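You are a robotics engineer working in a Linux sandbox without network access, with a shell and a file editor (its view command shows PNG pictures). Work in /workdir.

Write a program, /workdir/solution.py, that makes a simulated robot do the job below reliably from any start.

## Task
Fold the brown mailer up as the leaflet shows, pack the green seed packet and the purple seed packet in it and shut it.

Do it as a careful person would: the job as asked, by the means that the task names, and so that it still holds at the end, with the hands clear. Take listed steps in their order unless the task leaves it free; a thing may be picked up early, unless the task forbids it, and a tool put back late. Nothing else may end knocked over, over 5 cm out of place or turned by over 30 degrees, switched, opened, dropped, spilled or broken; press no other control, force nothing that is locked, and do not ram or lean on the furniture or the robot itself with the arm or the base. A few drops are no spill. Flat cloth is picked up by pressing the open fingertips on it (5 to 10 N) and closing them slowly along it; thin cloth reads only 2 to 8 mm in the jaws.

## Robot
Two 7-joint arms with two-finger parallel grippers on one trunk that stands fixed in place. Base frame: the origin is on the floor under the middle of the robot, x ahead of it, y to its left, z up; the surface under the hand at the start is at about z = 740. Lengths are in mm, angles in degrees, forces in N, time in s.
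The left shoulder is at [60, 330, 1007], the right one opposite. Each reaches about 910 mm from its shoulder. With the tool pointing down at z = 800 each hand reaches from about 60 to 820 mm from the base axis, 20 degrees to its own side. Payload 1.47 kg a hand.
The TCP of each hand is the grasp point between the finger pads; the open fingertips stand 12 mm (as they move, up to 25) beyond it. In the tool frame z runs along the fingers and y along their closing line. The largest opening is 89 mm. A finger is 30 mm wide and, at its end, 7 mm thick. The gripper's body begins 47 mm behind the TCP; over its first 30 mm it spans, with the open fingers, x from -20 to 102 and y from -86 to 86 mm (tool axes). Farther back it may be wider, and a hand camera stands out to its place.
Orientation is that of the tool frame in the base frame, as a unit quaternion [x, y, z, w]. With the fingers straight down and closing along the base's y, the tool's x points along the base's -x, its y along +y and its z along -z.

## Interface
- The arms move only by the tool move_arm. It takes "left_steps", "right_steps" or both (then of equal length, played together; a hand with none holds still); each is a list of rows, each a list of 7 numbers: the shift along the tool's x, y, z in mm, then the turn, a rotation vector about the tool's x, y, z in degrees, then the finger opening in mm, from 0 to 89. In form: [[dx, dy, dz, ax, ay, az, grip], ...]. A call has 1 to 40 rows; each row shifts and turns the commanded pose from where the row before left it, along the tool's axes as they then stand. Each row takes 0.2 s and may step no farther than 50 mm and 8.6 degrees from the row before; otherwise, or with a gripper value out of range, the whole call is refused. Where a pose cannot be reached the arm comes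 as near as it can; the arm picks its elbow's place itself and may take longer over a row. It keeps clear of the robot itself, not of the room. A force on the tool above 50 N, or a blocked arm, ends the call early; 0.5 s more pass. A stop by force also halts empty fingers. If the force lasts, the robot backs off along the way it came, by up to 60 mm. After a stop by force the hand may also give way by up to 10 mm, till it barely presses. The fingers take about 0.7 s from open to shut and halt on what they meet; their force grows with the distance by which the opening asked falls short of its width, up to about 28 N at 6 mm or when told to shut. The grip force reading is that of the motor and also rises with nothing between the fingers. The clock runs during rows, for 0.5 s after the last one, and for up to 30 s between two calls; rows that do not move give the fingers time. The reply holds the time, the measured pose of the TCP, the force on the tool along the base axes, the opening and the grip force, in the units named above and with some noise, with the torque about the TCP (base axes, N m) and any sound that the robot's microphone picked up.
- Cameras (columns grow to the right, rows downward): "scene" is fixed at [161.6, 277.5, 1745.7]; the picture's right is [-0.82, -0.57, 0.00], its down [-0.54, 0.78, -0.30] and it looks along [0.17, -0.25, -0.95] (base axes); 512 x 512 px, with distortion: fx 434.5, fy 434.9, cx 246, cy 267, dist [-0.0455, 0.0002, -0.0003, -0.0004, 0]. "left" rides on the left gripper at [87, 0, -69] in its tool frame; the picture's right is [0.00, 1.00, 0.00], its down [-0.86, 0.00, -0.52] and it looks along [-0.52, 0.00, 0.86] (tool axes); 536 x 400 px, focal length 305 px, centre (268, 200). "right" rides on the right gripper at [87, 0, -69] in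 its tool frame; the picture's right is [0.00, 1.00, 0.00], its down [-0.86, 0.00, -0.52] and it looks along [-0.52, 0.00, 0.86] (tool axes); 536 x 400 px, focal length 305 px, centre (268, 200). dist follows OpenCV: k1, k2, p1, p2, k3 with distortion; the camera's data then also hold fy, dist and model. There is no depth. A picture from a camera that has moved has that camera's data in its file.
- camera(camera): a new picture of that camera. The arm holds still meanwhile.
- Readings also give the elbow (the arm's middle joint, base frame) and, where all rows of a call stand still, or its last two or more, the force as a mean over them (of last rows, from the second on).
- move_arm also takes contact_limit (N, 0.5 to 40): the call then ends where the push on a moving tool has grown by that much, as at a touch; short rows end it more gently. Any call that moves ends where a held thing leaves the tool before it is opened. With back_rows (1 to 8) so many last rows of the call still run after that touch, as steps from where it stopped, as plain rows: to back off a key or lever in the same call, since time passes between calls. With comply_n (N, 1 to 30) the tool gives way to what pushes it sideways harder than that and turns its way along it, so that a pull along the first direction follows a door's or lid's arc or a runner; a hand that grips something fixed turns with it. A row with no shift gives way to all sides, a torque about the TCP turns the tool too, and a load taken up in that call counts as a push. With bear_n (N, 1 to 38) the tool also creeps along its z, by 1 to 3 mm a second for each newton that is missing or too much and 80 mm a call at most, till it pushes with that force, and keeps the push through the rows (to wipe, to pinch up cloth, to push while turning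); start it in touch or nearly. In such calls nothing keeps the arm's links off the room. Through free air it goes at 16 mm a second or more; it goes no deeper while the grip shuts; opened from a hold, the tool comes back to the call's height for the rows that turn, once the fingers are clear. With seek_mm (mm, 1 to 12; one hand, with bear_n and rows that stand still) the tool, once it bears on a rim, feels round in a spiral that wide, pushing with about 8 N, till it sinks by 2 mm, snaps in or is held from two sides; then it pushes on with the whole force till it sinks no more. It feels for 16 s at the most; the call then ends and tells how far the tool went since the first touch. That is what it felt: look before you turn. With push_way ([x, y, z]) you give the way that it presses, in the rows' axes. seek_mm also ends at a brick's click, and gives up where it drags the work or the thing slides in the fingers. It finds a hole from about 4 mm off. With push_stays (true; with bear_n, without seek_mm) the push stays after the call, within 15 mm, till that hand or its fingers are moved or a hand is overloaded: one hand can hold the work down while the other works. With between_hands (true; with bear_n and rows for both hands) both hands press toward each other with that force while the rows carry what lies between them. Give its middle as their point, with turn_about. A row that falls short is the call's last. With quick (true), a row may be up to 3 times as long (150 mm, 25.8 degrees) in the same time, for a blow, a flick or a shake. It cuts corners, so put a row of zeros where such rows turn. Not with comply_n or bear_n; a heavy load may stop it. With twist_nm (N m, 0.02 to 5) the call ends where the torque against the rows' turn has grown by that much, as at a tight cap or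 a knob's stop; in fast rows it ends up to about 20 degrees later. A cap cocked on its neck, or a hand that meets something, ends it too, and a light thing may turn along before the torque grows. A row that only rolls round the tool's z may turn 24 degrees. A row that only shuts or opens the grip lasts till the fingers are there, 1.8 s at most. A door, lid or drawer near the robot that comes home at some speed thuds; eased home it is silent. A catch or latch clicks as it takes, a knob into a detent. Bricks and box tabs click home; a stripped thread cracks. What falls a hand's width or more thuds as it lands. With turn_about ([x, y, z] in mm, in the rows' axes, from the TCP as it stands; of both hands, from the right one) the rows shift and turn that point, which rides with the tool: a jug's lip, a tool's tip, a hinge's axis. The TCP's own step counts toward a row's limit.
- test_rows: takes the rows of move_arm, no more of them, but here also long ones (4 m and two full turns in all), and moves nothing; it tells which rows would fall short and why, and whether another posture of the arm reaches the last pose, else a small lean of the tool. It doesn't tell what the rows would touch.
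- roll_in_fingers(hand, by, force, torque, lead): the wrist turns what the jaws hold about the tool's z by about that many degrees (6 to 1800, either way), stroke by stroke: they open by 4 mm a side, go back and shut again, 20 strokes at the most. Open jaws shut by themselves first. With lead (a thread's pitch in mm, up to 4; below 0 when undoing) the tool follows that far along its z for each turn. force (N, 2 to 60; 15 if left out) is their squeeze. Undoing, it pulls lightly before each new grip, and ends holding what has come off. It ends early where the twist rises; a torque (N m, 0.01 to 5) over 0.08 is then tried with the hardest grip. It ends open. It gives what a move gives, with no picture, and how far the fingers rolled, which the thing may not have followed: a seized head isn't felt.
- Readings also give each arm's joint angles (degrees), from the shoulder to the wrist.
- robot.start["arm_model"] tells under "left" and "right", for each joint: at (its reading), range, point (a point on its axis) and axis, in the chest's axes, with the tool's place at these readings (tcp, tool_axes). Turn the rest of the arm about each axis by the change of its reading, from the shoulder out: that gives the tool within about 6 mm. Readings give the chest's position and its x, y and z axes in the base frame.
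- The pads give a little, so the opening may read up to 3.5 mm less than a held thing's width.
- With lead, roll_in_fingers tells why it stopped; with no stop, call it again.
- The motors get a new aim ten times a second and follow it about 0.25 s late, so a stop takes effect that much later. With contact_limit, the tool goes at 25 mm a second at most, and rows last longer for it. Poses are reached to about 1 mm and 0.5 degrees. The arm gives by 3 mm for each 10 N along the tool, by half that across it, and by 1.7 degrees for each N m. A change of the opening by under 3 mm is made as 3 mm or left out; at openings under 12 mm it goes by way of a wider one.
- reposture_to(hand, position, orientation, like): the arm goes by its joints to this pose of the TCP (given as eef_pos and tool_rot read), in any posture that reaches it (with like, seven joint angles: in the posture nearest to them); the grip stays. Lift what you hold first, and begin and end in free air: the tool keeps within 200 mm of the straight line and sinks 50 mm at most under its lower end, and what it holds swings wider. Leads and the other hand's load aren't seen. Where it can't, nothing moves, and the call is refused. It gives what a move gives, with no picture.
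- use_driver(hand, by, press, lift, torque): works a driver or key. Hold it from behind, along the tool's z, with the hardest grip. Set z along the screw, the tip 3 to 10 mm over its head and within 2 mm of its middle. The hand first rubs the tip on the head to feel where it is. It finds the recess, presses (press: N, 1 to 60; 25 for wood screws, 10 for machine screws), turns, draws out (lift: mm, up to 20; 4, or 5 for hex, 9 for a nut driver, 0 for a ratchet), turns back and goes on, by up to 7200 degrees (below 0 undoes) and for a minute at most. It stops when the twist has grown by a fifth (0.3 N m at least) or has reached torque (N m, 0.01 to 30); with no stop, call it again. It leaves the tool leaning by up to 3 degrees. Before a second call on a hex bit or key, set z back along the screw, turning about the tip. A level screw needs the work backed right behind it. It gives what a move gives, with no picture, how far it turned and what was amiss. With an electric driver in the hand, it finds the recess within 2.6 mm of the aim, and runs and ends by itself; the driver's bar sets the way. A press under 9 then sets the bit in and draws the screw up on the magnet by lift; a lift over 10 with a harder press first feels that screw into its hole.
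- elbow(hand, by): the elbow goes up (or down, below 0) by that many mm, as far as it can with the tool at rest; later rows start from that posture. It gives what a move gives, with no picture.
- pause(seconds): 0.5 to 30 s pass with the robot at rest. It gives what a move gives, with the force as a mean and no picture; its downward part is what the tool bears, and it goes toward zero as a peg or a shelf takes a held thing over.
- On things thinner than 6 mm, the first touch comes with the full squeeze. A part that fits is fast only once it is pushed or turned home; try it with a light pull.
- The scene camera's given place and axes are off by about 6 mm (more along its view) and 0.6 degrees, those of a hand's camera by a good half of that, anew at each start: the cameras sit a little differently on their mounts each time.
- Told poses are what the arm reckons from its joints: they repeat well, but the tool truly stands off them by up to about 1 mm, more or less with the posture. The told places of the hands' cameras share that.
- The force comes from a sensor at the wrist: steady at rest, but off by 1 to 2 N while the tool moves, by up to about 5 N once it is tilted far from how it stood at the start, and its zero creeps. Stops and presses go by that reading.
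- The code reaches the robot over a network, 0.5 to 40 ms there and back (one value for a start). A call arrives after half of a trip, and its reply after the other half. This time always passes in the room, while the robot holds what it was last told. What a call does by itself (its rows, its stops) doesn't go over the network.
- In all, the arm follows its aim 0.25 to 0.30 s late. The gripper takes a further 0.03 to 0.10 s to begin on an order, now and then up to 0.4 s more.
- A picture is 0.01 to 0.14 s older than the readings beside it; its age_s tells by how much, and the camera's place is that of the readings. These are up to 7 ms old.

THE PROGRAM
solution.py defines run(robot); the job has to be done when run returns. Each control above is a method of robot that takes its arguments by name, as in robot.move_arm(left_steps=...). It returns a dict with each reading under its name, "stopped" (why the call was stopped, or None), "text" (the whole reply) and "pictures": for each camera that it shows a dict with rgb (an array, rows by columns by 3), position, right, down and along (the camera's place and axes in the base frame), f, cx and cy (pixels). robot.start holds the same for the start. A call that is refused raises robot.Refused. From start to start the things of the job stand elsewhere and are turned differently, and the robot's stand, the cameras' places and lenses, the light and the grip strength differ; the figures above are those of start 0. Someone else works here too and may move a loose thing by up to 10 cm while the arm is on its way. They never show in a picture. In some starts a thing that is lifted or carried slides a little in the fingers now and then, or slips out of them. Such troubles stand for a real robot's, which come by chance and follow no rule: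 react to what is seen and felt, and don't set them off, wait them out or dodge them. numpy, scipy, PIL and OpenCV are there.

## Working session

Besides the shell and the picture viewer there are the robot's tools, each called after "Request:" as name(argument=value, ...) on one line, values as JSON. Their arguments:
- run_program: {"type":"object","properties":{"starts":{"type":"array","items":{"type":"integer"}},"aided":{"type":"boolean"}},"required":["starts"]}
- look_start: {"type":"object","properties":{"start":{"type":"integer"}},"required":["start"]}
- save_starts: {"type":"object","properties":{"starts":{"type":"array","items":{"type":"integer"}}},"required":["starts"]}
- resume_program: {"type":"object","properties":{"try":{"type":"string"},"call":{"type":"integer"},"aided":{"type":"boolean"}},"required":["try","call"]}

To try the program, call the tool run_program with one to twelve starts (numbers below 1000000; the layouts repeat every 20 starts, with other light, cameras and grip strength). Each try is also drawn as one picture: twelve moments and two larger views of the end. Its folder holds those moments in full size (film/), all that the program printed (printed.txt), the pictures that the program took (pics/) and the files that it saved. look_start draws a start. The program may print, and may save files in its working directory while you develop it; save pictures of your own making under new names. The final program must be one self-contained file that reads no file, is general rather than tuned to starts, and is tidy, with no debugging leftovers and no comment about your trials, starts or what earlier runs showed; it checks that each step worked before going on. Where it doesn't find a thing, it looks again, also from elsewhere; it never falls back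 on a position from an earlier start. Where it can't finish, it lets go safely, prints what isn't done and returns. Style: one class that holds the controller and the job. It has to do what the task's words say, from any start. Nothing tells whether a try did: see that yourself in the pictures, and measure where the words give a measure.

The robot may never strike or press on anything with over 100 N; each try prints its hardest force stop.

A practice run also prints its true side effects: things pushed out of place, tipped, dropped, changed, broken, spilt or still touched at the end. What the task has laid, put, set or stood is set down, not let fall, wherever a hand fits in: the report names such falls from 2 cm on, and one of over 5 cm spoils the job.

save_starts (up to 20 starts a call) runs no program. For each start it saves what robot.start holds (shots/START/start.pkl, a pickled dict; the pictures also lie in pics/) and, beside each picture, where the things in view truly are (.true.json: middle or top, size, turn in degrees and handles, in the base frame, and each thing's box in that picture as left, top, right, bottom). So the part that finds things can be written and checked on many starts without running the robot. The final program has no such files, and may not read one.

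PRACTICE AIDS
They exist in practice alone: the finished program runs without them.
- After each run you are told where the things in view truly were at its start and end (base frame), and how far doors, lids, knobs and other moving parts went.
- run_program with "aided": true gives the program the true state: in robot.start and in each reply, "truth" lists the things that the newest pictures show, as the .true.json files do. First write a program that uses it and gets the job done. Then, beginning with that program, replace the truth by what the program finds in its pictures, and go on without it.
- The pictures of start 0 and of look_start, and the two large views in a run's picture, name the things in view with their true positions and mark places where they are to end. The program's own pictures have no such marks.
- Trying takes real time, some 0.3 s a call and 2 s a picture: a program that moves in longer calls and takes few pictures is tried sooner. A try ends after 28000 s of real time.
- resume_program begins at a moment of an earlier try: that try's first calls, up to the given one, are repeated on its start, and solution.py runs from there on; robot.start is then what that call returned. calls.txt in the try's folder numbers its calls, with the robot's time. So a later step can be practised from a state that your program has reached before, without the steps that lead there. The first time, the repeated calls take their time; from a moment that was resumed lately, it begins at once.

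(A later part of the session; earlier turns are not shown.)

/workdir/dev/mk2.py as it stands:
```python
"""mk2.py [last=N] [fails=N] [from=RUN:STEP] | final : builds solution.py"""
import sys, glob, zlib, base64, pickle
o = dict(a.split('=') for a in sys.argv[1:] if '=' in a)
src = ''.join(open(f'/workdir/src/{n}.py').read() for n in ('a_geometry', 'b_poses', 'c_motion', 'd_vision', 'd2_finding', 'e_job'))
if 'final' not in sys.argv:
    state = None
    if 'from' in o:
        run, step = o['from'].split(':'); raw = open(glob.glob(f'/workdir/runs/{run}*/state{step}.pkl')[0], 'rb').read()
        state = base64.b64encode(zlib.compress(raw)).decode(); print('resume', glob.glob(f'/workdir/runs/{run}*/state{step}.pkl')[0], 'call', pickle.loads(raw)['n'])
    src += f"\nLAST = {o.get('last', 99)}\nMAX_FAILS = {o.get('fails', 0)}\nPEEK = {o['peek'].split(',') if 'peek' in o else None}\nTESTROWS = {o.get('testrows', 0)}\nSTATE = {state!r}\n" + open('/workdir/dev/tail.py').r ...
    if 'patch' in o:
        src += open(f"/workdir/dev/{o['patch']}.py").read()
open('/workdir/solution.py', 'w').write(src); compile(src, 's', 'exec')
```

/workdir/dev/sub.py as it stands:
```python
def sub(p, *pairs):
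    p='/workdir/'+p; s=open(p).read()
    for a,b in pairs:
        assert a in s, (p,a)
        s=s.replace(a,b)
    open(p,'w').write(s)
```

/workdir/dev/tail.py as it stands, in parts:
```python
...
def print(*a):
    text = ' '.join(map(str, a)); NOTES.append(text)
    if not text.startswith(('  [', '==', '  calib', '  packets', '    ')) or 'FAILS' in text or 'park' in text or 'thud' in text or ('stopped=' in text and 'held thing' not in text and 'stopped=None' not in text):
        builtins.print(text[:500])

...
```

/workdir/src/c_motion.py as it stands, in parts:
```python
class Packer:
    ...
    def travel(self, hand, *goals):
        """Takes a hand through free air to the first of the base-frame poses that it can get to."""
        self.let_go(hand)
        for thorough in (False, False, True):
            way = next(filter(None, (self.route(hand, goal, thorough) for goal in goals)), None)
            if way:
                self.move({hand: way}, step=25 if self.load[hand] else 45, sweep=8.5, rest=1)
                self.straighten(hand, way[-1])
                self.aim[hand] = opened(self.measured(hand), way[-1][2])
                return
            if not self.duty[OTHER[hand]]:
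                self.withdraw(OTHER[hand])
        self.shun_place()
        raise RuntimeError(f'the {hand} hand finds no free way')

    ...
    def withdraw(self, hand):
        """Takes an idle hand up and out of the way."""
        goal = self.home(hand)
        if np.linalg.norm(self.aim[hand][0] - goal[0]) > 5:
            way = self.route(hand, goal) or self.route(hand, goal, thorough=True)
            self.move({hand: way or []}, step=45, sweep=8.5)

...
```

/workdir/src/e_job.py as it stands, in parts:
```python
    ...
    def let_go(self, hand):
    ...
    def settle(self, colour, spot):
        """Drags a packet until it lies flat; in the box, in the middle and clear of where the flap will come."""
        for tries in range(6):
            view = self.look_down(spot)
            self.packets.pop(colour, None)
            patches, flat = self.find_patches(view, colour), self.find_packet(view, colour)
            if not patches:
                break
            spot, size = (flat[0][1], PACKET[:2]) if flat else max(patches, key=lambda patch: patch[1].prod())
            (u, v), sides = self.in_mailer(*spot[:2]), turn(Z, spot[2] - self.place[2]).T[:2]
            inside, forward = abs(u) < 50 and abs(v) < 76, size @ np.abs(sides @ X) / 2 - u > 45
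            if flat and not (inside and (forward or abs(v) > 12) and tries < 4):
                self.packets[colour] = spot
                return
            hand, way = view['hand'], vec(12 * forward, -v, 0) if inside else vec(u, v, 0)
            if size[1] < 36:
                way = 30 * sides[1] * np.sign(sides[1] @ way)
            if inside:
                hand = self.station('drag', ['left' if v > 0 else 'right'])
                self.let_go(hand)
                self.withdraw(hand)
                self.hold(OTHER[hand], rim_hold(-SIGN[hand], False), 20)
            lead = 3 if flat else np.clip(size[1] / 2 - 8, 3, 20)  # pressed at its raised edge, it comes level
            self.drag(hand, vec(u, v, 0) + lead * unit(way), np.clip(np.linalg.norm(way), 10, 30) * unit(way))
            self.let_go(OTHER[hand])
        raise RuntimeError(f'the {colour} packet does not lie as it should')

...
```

View /tmp/m.png

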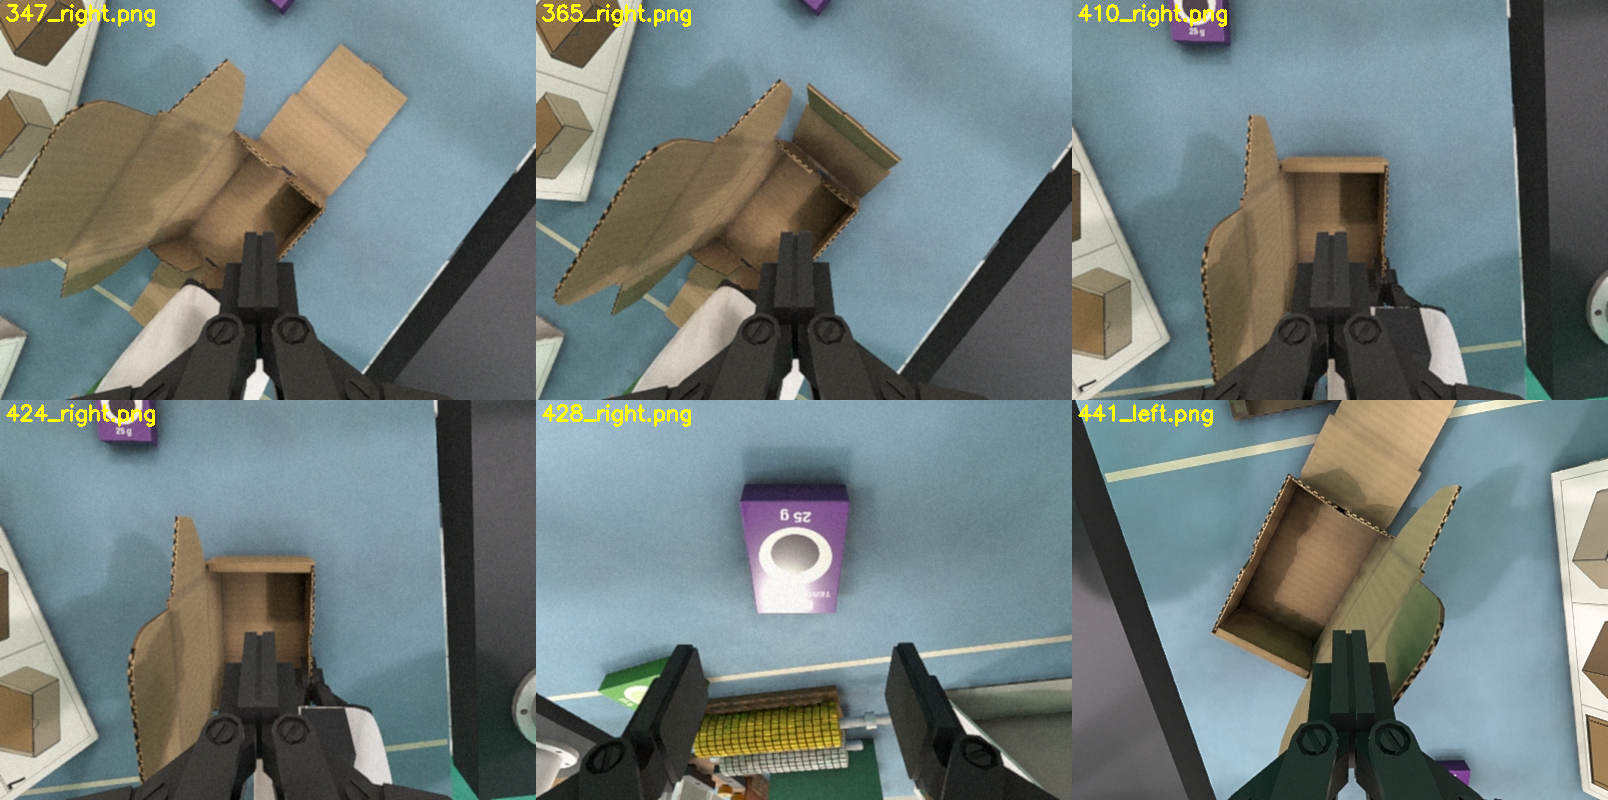

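```bash
cd /workdir && python - <<'EOF'
exec(open('/workdir/dev/sub.py').read())
sub('src/c_motion.py',("""        \"\"\"Takes an idle hand up and out of the way.\"\"\"
""","""        \"\"\"Takes a hand off the work, up and out of the way.\"\"\"
        self.let_go(hand)
"""))
sub('src/e_job.py',("""                self.let_go(hand)
                self.withdraw(hand)
""","""                self.withdraw(hand)
"""))
EOF
grep -n "withdraw(" src/*.py; sed -n 28,150p runs/087_start322/calls.txt | awk '{printf "%s %s %s; ", $1,$2,substr($4,1,4)}'; ls runs/087_start322/pics | grep png | head -24 | tr '\n' ' '; ls runs/087_start322/film
```

```text
src/c_motion.py:283:                self.withdraw(OTHER[hand])
src/c_motion.py:302:    def withdraw(self, hand):
src/d2_finding.py:34:            self.withdraw(OTHER[hand])
src/d2_finding.py:75:            self.withdraw(OTHER[hand])
src/e_job.py:66:            self.withdraw(OTHER[hands[0]])
src/e_job.py:346:            self.withdraw(OTHER[hand])
src/e_job.py:363:        self.withdraw(OTHER[hand])
src/e_job.py:387:                self.withdraw(hand)
src/e_job.py:531:            self.withdraw(OTHER[hand])
src/e_job.py:705:                self.withdraw(hand)
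28 38.0 test; 29 41.3 move; 30 41.5 test; 31 46.2 move; 32 47.2 paus; 33 47.2 came; 34 47.4 test; 35 52.1 move; 36 53.8 repo; 37 54.9 paus; 38 54.9 came; 39 56.1 test; 40 59.6 move; 41 60.7 paus; 42 60.7 came; 43 61.9 move; 44 63.6 move; 45 64.3 move; 46 65.0 move; 47 65.1 test; 48 69.9 move; 49 70.8 move; 50 72.6 move; 51 73.3 move; 52 74.1 move; 53 74.8 move; 54 75.6 move; 55 77.4 move; 56 78.2 move; 57 78.9 move; 58 80.3 move; 59 81.0 move; 60 81.8 move; 61 83.1 move; 62 83.3 test; 63 88.0 move; 64 88.1 test; 65 92.8 move; 66 93.8 paus; 67 93.9 came; 68 94.0 test; 69 98.8 move; 70 99.8 paus; 71 99.8 came; 72 100.9 move; 73 102.6 move; 74 103.4 move; 75 104.1 move; 76 104.9 move; 77 105.6 move; 78 106.3 move; 79 106.5 test; 80 111.3 move; 81 112.3 paus; 82 112.3 came; 83 112.5 test; 84 117.3 move; 85 118.8 repo; 86 120.5 move; 87 121.5 move; 88 122.4 move; 89 123.2 move; 90 123.9 move; 91 124.6 move; 92 125.4 move; 93 126.3 move; 94 126.4 test; 95 128.7 move; 96 128.7 test; 97 130.6 move; 98 130.8 test; 99 134.1 move; 100 134.2 test; 101 141.0 move; 102 142.0 paus; 103 142.0 came; 104 143.0 test; 105 146.5 move; 106 147.5 paus; 107 147.5 came; 108 148.5 move; 109 150.2 move; 110 151.0 move; 111 151.7 move; 112 151.8 test; 113 156.5 move; 114 157.7 move; 115 159.4 move; 116 160.2 move; 117 160.9 move; 118 161.6 move; 119 162.4 move; 120 163.1 move; 121 163.9 move; 122 165.6 move; 123 166.4 move; 124 167.1 move; 125 168.4 move; 126 169.2 move; 127 169.9 move; 128 171.3 move; 129 171.4 test; 130 176.2 move; 131 176.3 test; 132 180.8 move; 133 181.8 paus; 134 181.8 came; 135 182.0 test; 136 186.8 move; 137 187.8 paus; 138 187.8 came; 139 188.8 move; 140 190.4 move; 141 191.2 move; 142 191.9 move; 143 192.7 move; 144 193.4 move; 145 193.6 test; 146 198.4 move; 147 199.4 paus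; 148 199.4 came; 149 199.6 test; 150 206.2 move; 000_left.png 000_right.png 000_scene.png 009_right.png 012_right.png 017_left.png 020_left.png 028_left.png 033_left.png 040_right.png 046_right.png 051_left.png 081_left.png 086_left.png 099_right.png 124_right.png 128_left.png 159_left.png 164_left.png 175_right.png 197_right.png 214_right.png 226_left.png 231_left.png 00_0s.png
01_37s.png
02_93s.png
03_131s.png
04_187s.png
05_314s.png
06_432s.png
07_670s.png
08_784s.png
09_915s.png
10_1129s.png
11_1255s.png
```

View /workdir/runs/087_start322/film.png

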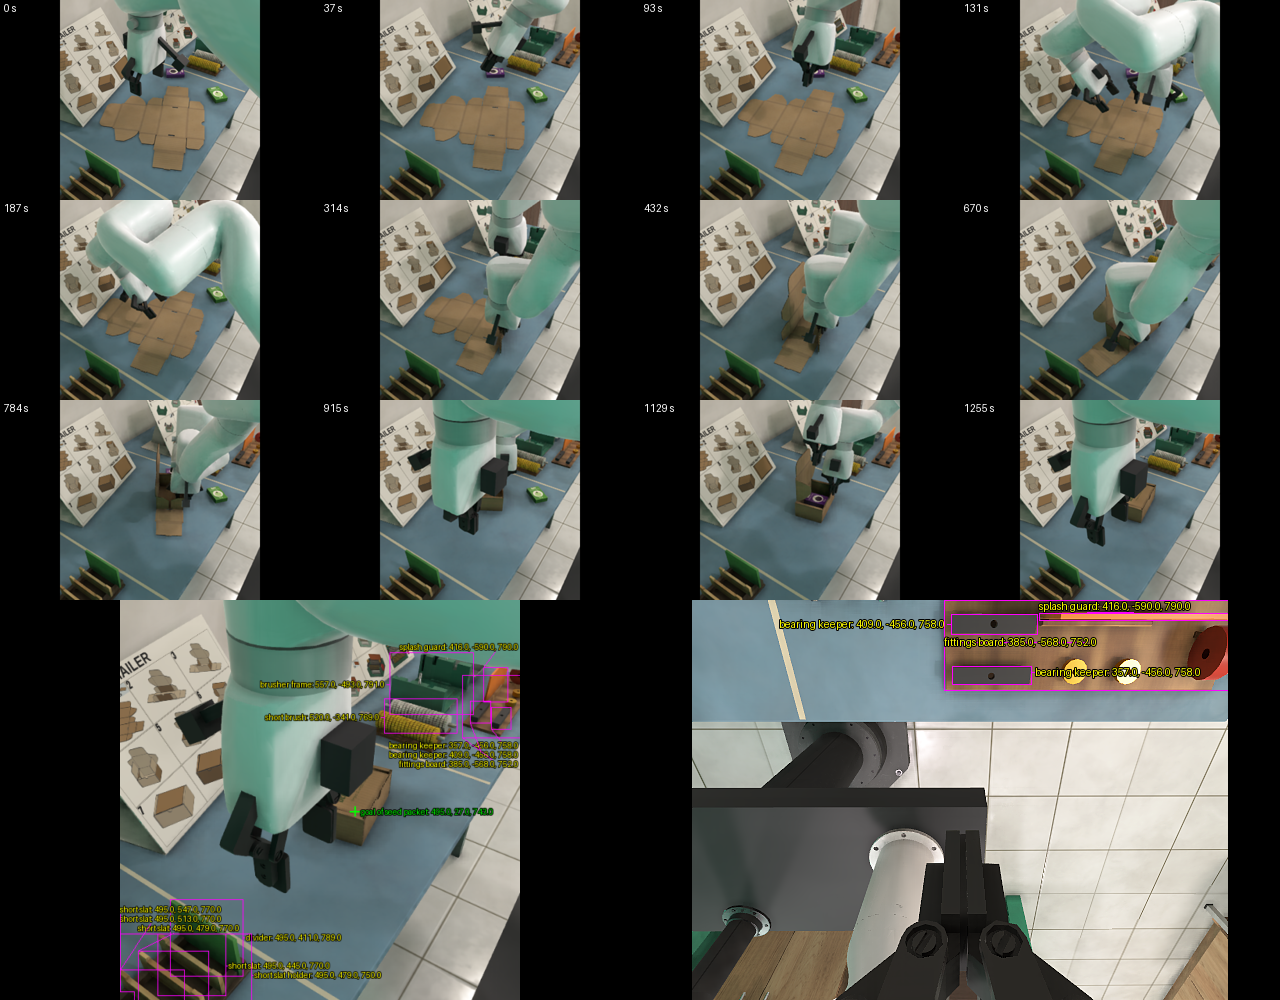

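```bash
cd /workdir && python - <<'EOF'
import glob,re,numpy as np
for f in sorted(glob.glob('runs/07[4-9]*/log.txt')):
    L=[l for l in open(f) if 'lift_edge' in l]
    if not L: continue
    F=np.array([[ [float(x) for x in m.split()] for m in re.findall(r'F\[([^\]]*)\]',l)] for l in L])
    n=np.linalg.norm(F,axis=2); h=n[0].argmax()
    print(f.split('/')[1], 'lr'[h], n[:,h].round().astype(int), 'other', n[:,1-h].max().round())
EOF
python - <<'EOF'
import cv2,numpy as np,glob
d='/workdir/runs/087_start322/'
ims=[cv2.resize(cv2.imread(d+f),(536,400)) for f in ('pics/086_left.png','pics/099_right.png','pics/124_right.png','film/02_93s.png','film/03_131s.png','film/04_187s.png')]
cv2.imwrite('/tmp/m.png',np.vstack([np.hstack(ims[:3]),np.hstack(ims[3:])]))
EOF
```

```text
076_start200 l [27 27 27 27 27 26 24 24 24 24 23 23] other 13.0
076_start201 l [22 22 22 22 21 20 19 19 19 19] other 12.0
076_start205 l [25 25 25 25 25 24 22 22 22 21 21] other 14.0
076_start209 l [24 24 24 23 23 22 21 21 20 20 19 19] other 14.0
076_start217 l [25 24 24 24 24 23 25 24 24 23 23 23 23 23 23 23 23 23 23 22 22 22 22 22
 24 22] other 16.0
076_start219 l [24 24 24 24 24 23 23 22 21 21 21] other 14.0
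077_start202 l [24 24 24 24 24 23 21 21 20 19 19] other 13.0
077_start203 r [26 25 25 25 24 24 23 23 21 21] other 12.0
077_start204 l [24 24 24 24 24 24 24 24 23 23 22 22 21 21 21] other 13.0
077_start206 l [24 24 24 23 24 23 23 21 21 21 19 19] other 12.0
077_start207 l [26 26 25 25 24 24 24 23 23 23 22 22] other 12.0
077_start208 l [23 23 23 23 23 23 23 23 21 21 21 21 21 20 20] other 13.0
077_start210 l [22 22 22 23 22 22 22 22 21 20 19 19 18 18] other 12.0
078_start211 l [24 24 24 24 24 24 23 23 22 22 21 21] other 13.0
078_start212 l [23 23 23 23 23 23 22 21 20 20 20 18 19] other 13.0
078_start213 l [23 23 23 24 23 23 23 22 22 21 21 21 21 21] other 13.0
078_start214 l [27 27 27 27 27 26 26 26 26 25 24 23 23 23 21 21] other 13.0
078_start215 l [24 24 24 24 23 23 22 22 21 21 21 21 22 22 21 21 22 21 22 21 21 21 21 21
 23 21] other 15.0
078_start216 l [23 23 23 23 22 22 22 22 22 22 22 22 22 21 22] other 14.0
078_start218 l [24 24 24 24 24 24 23 21 21 21 21 19 19 19 19 19 19 19 19 19 18 18 18 18
 18 18 20 18] other 14.0
079_start221 l [24 24 24 24 24 23 23 22 22 22 21 21 21] other 13.0
079_start228 l [24 24 24 24 24 21 20 19 19 19 19] other 13.0
079_start229 l [25 25 25 25 24 24 24 23 24 24 22 22 26 26 26 26 26 26 25 26 25 25 25 24
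 21 24 21] other 13.0
079_start230 l [24 24 23 23 23 23 22 21 21 21 19 20] other 14.0
079_start233 l [25 25 24 24 24 24 22 22 22 22 21 21 21] other 13.0
079_start238 l [23 23 23 23 22 22 22 21 21 20 20 19 19] other 13.0
```

View /tmp/m.png

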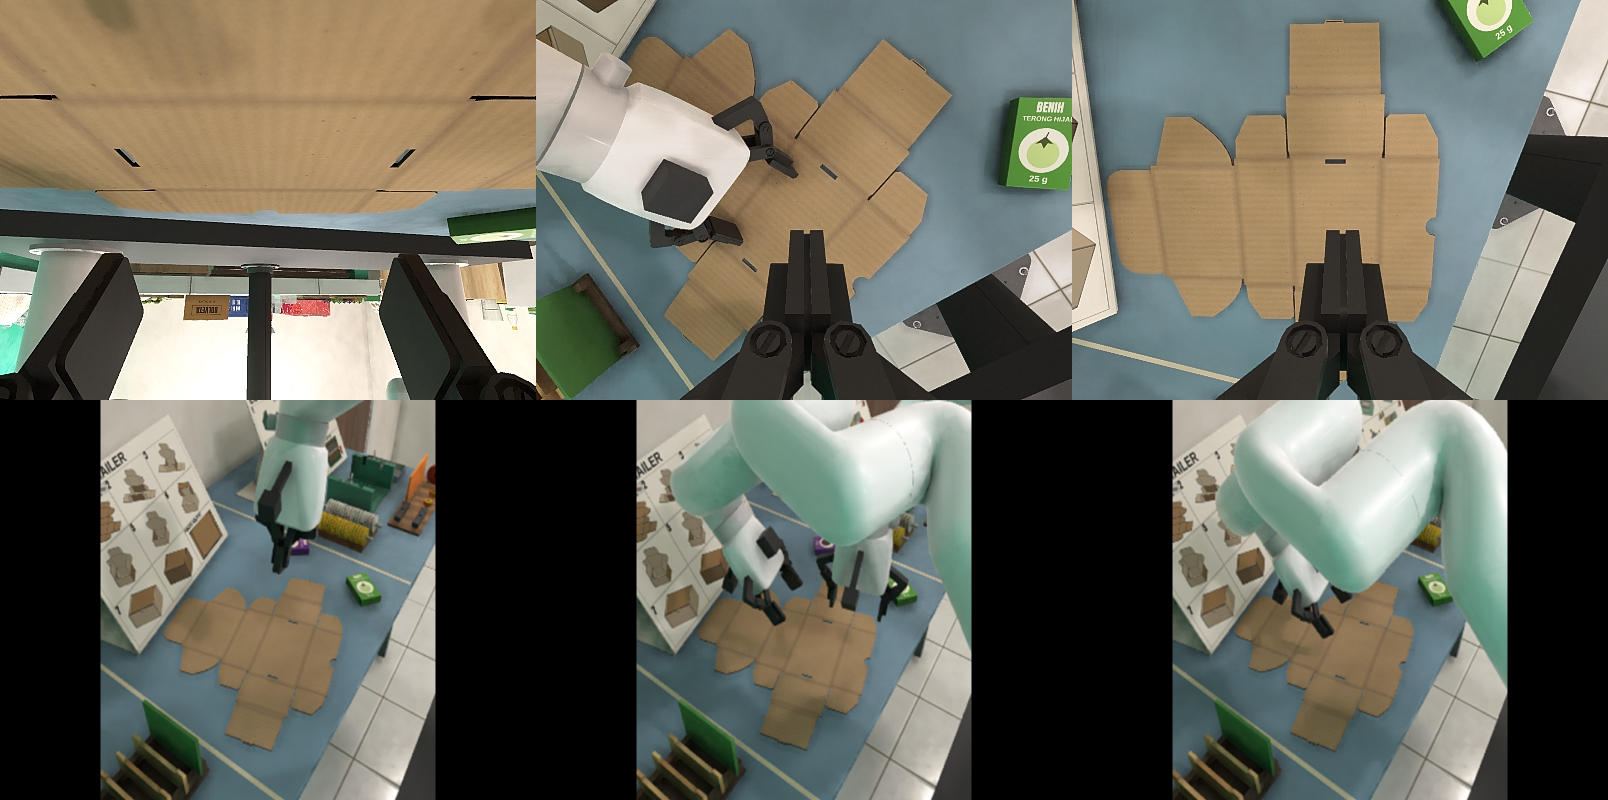

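```bash
cd /workdir && wc -l src/*.py && python dev/mk2.py final && diff /tmp/sol_087.py solution.py; ls runs | tail -15
```

```text
   291 src/a_geometry.py
   353 src/b_poses.py
   343 src/c_motion.py
   316 src/d2_finding.py
   177 src/d_vision.py
   710 src/e_job.py
  2190 total
947c947,948
<         """Takes an idle hand up and out of the way."""
---
>         """Takes a hand off the work, up and out of the way."""
>         self.let_go(hand)
1866d1866
<                 self.let_go(hand)
082_start230
083_start230
084_start230
085_start230
086_start230
087_start300
087_start322
087_start343
087_start364
087_start385
087_start406
087_start427
087_start449
087_start471
087_start492
```

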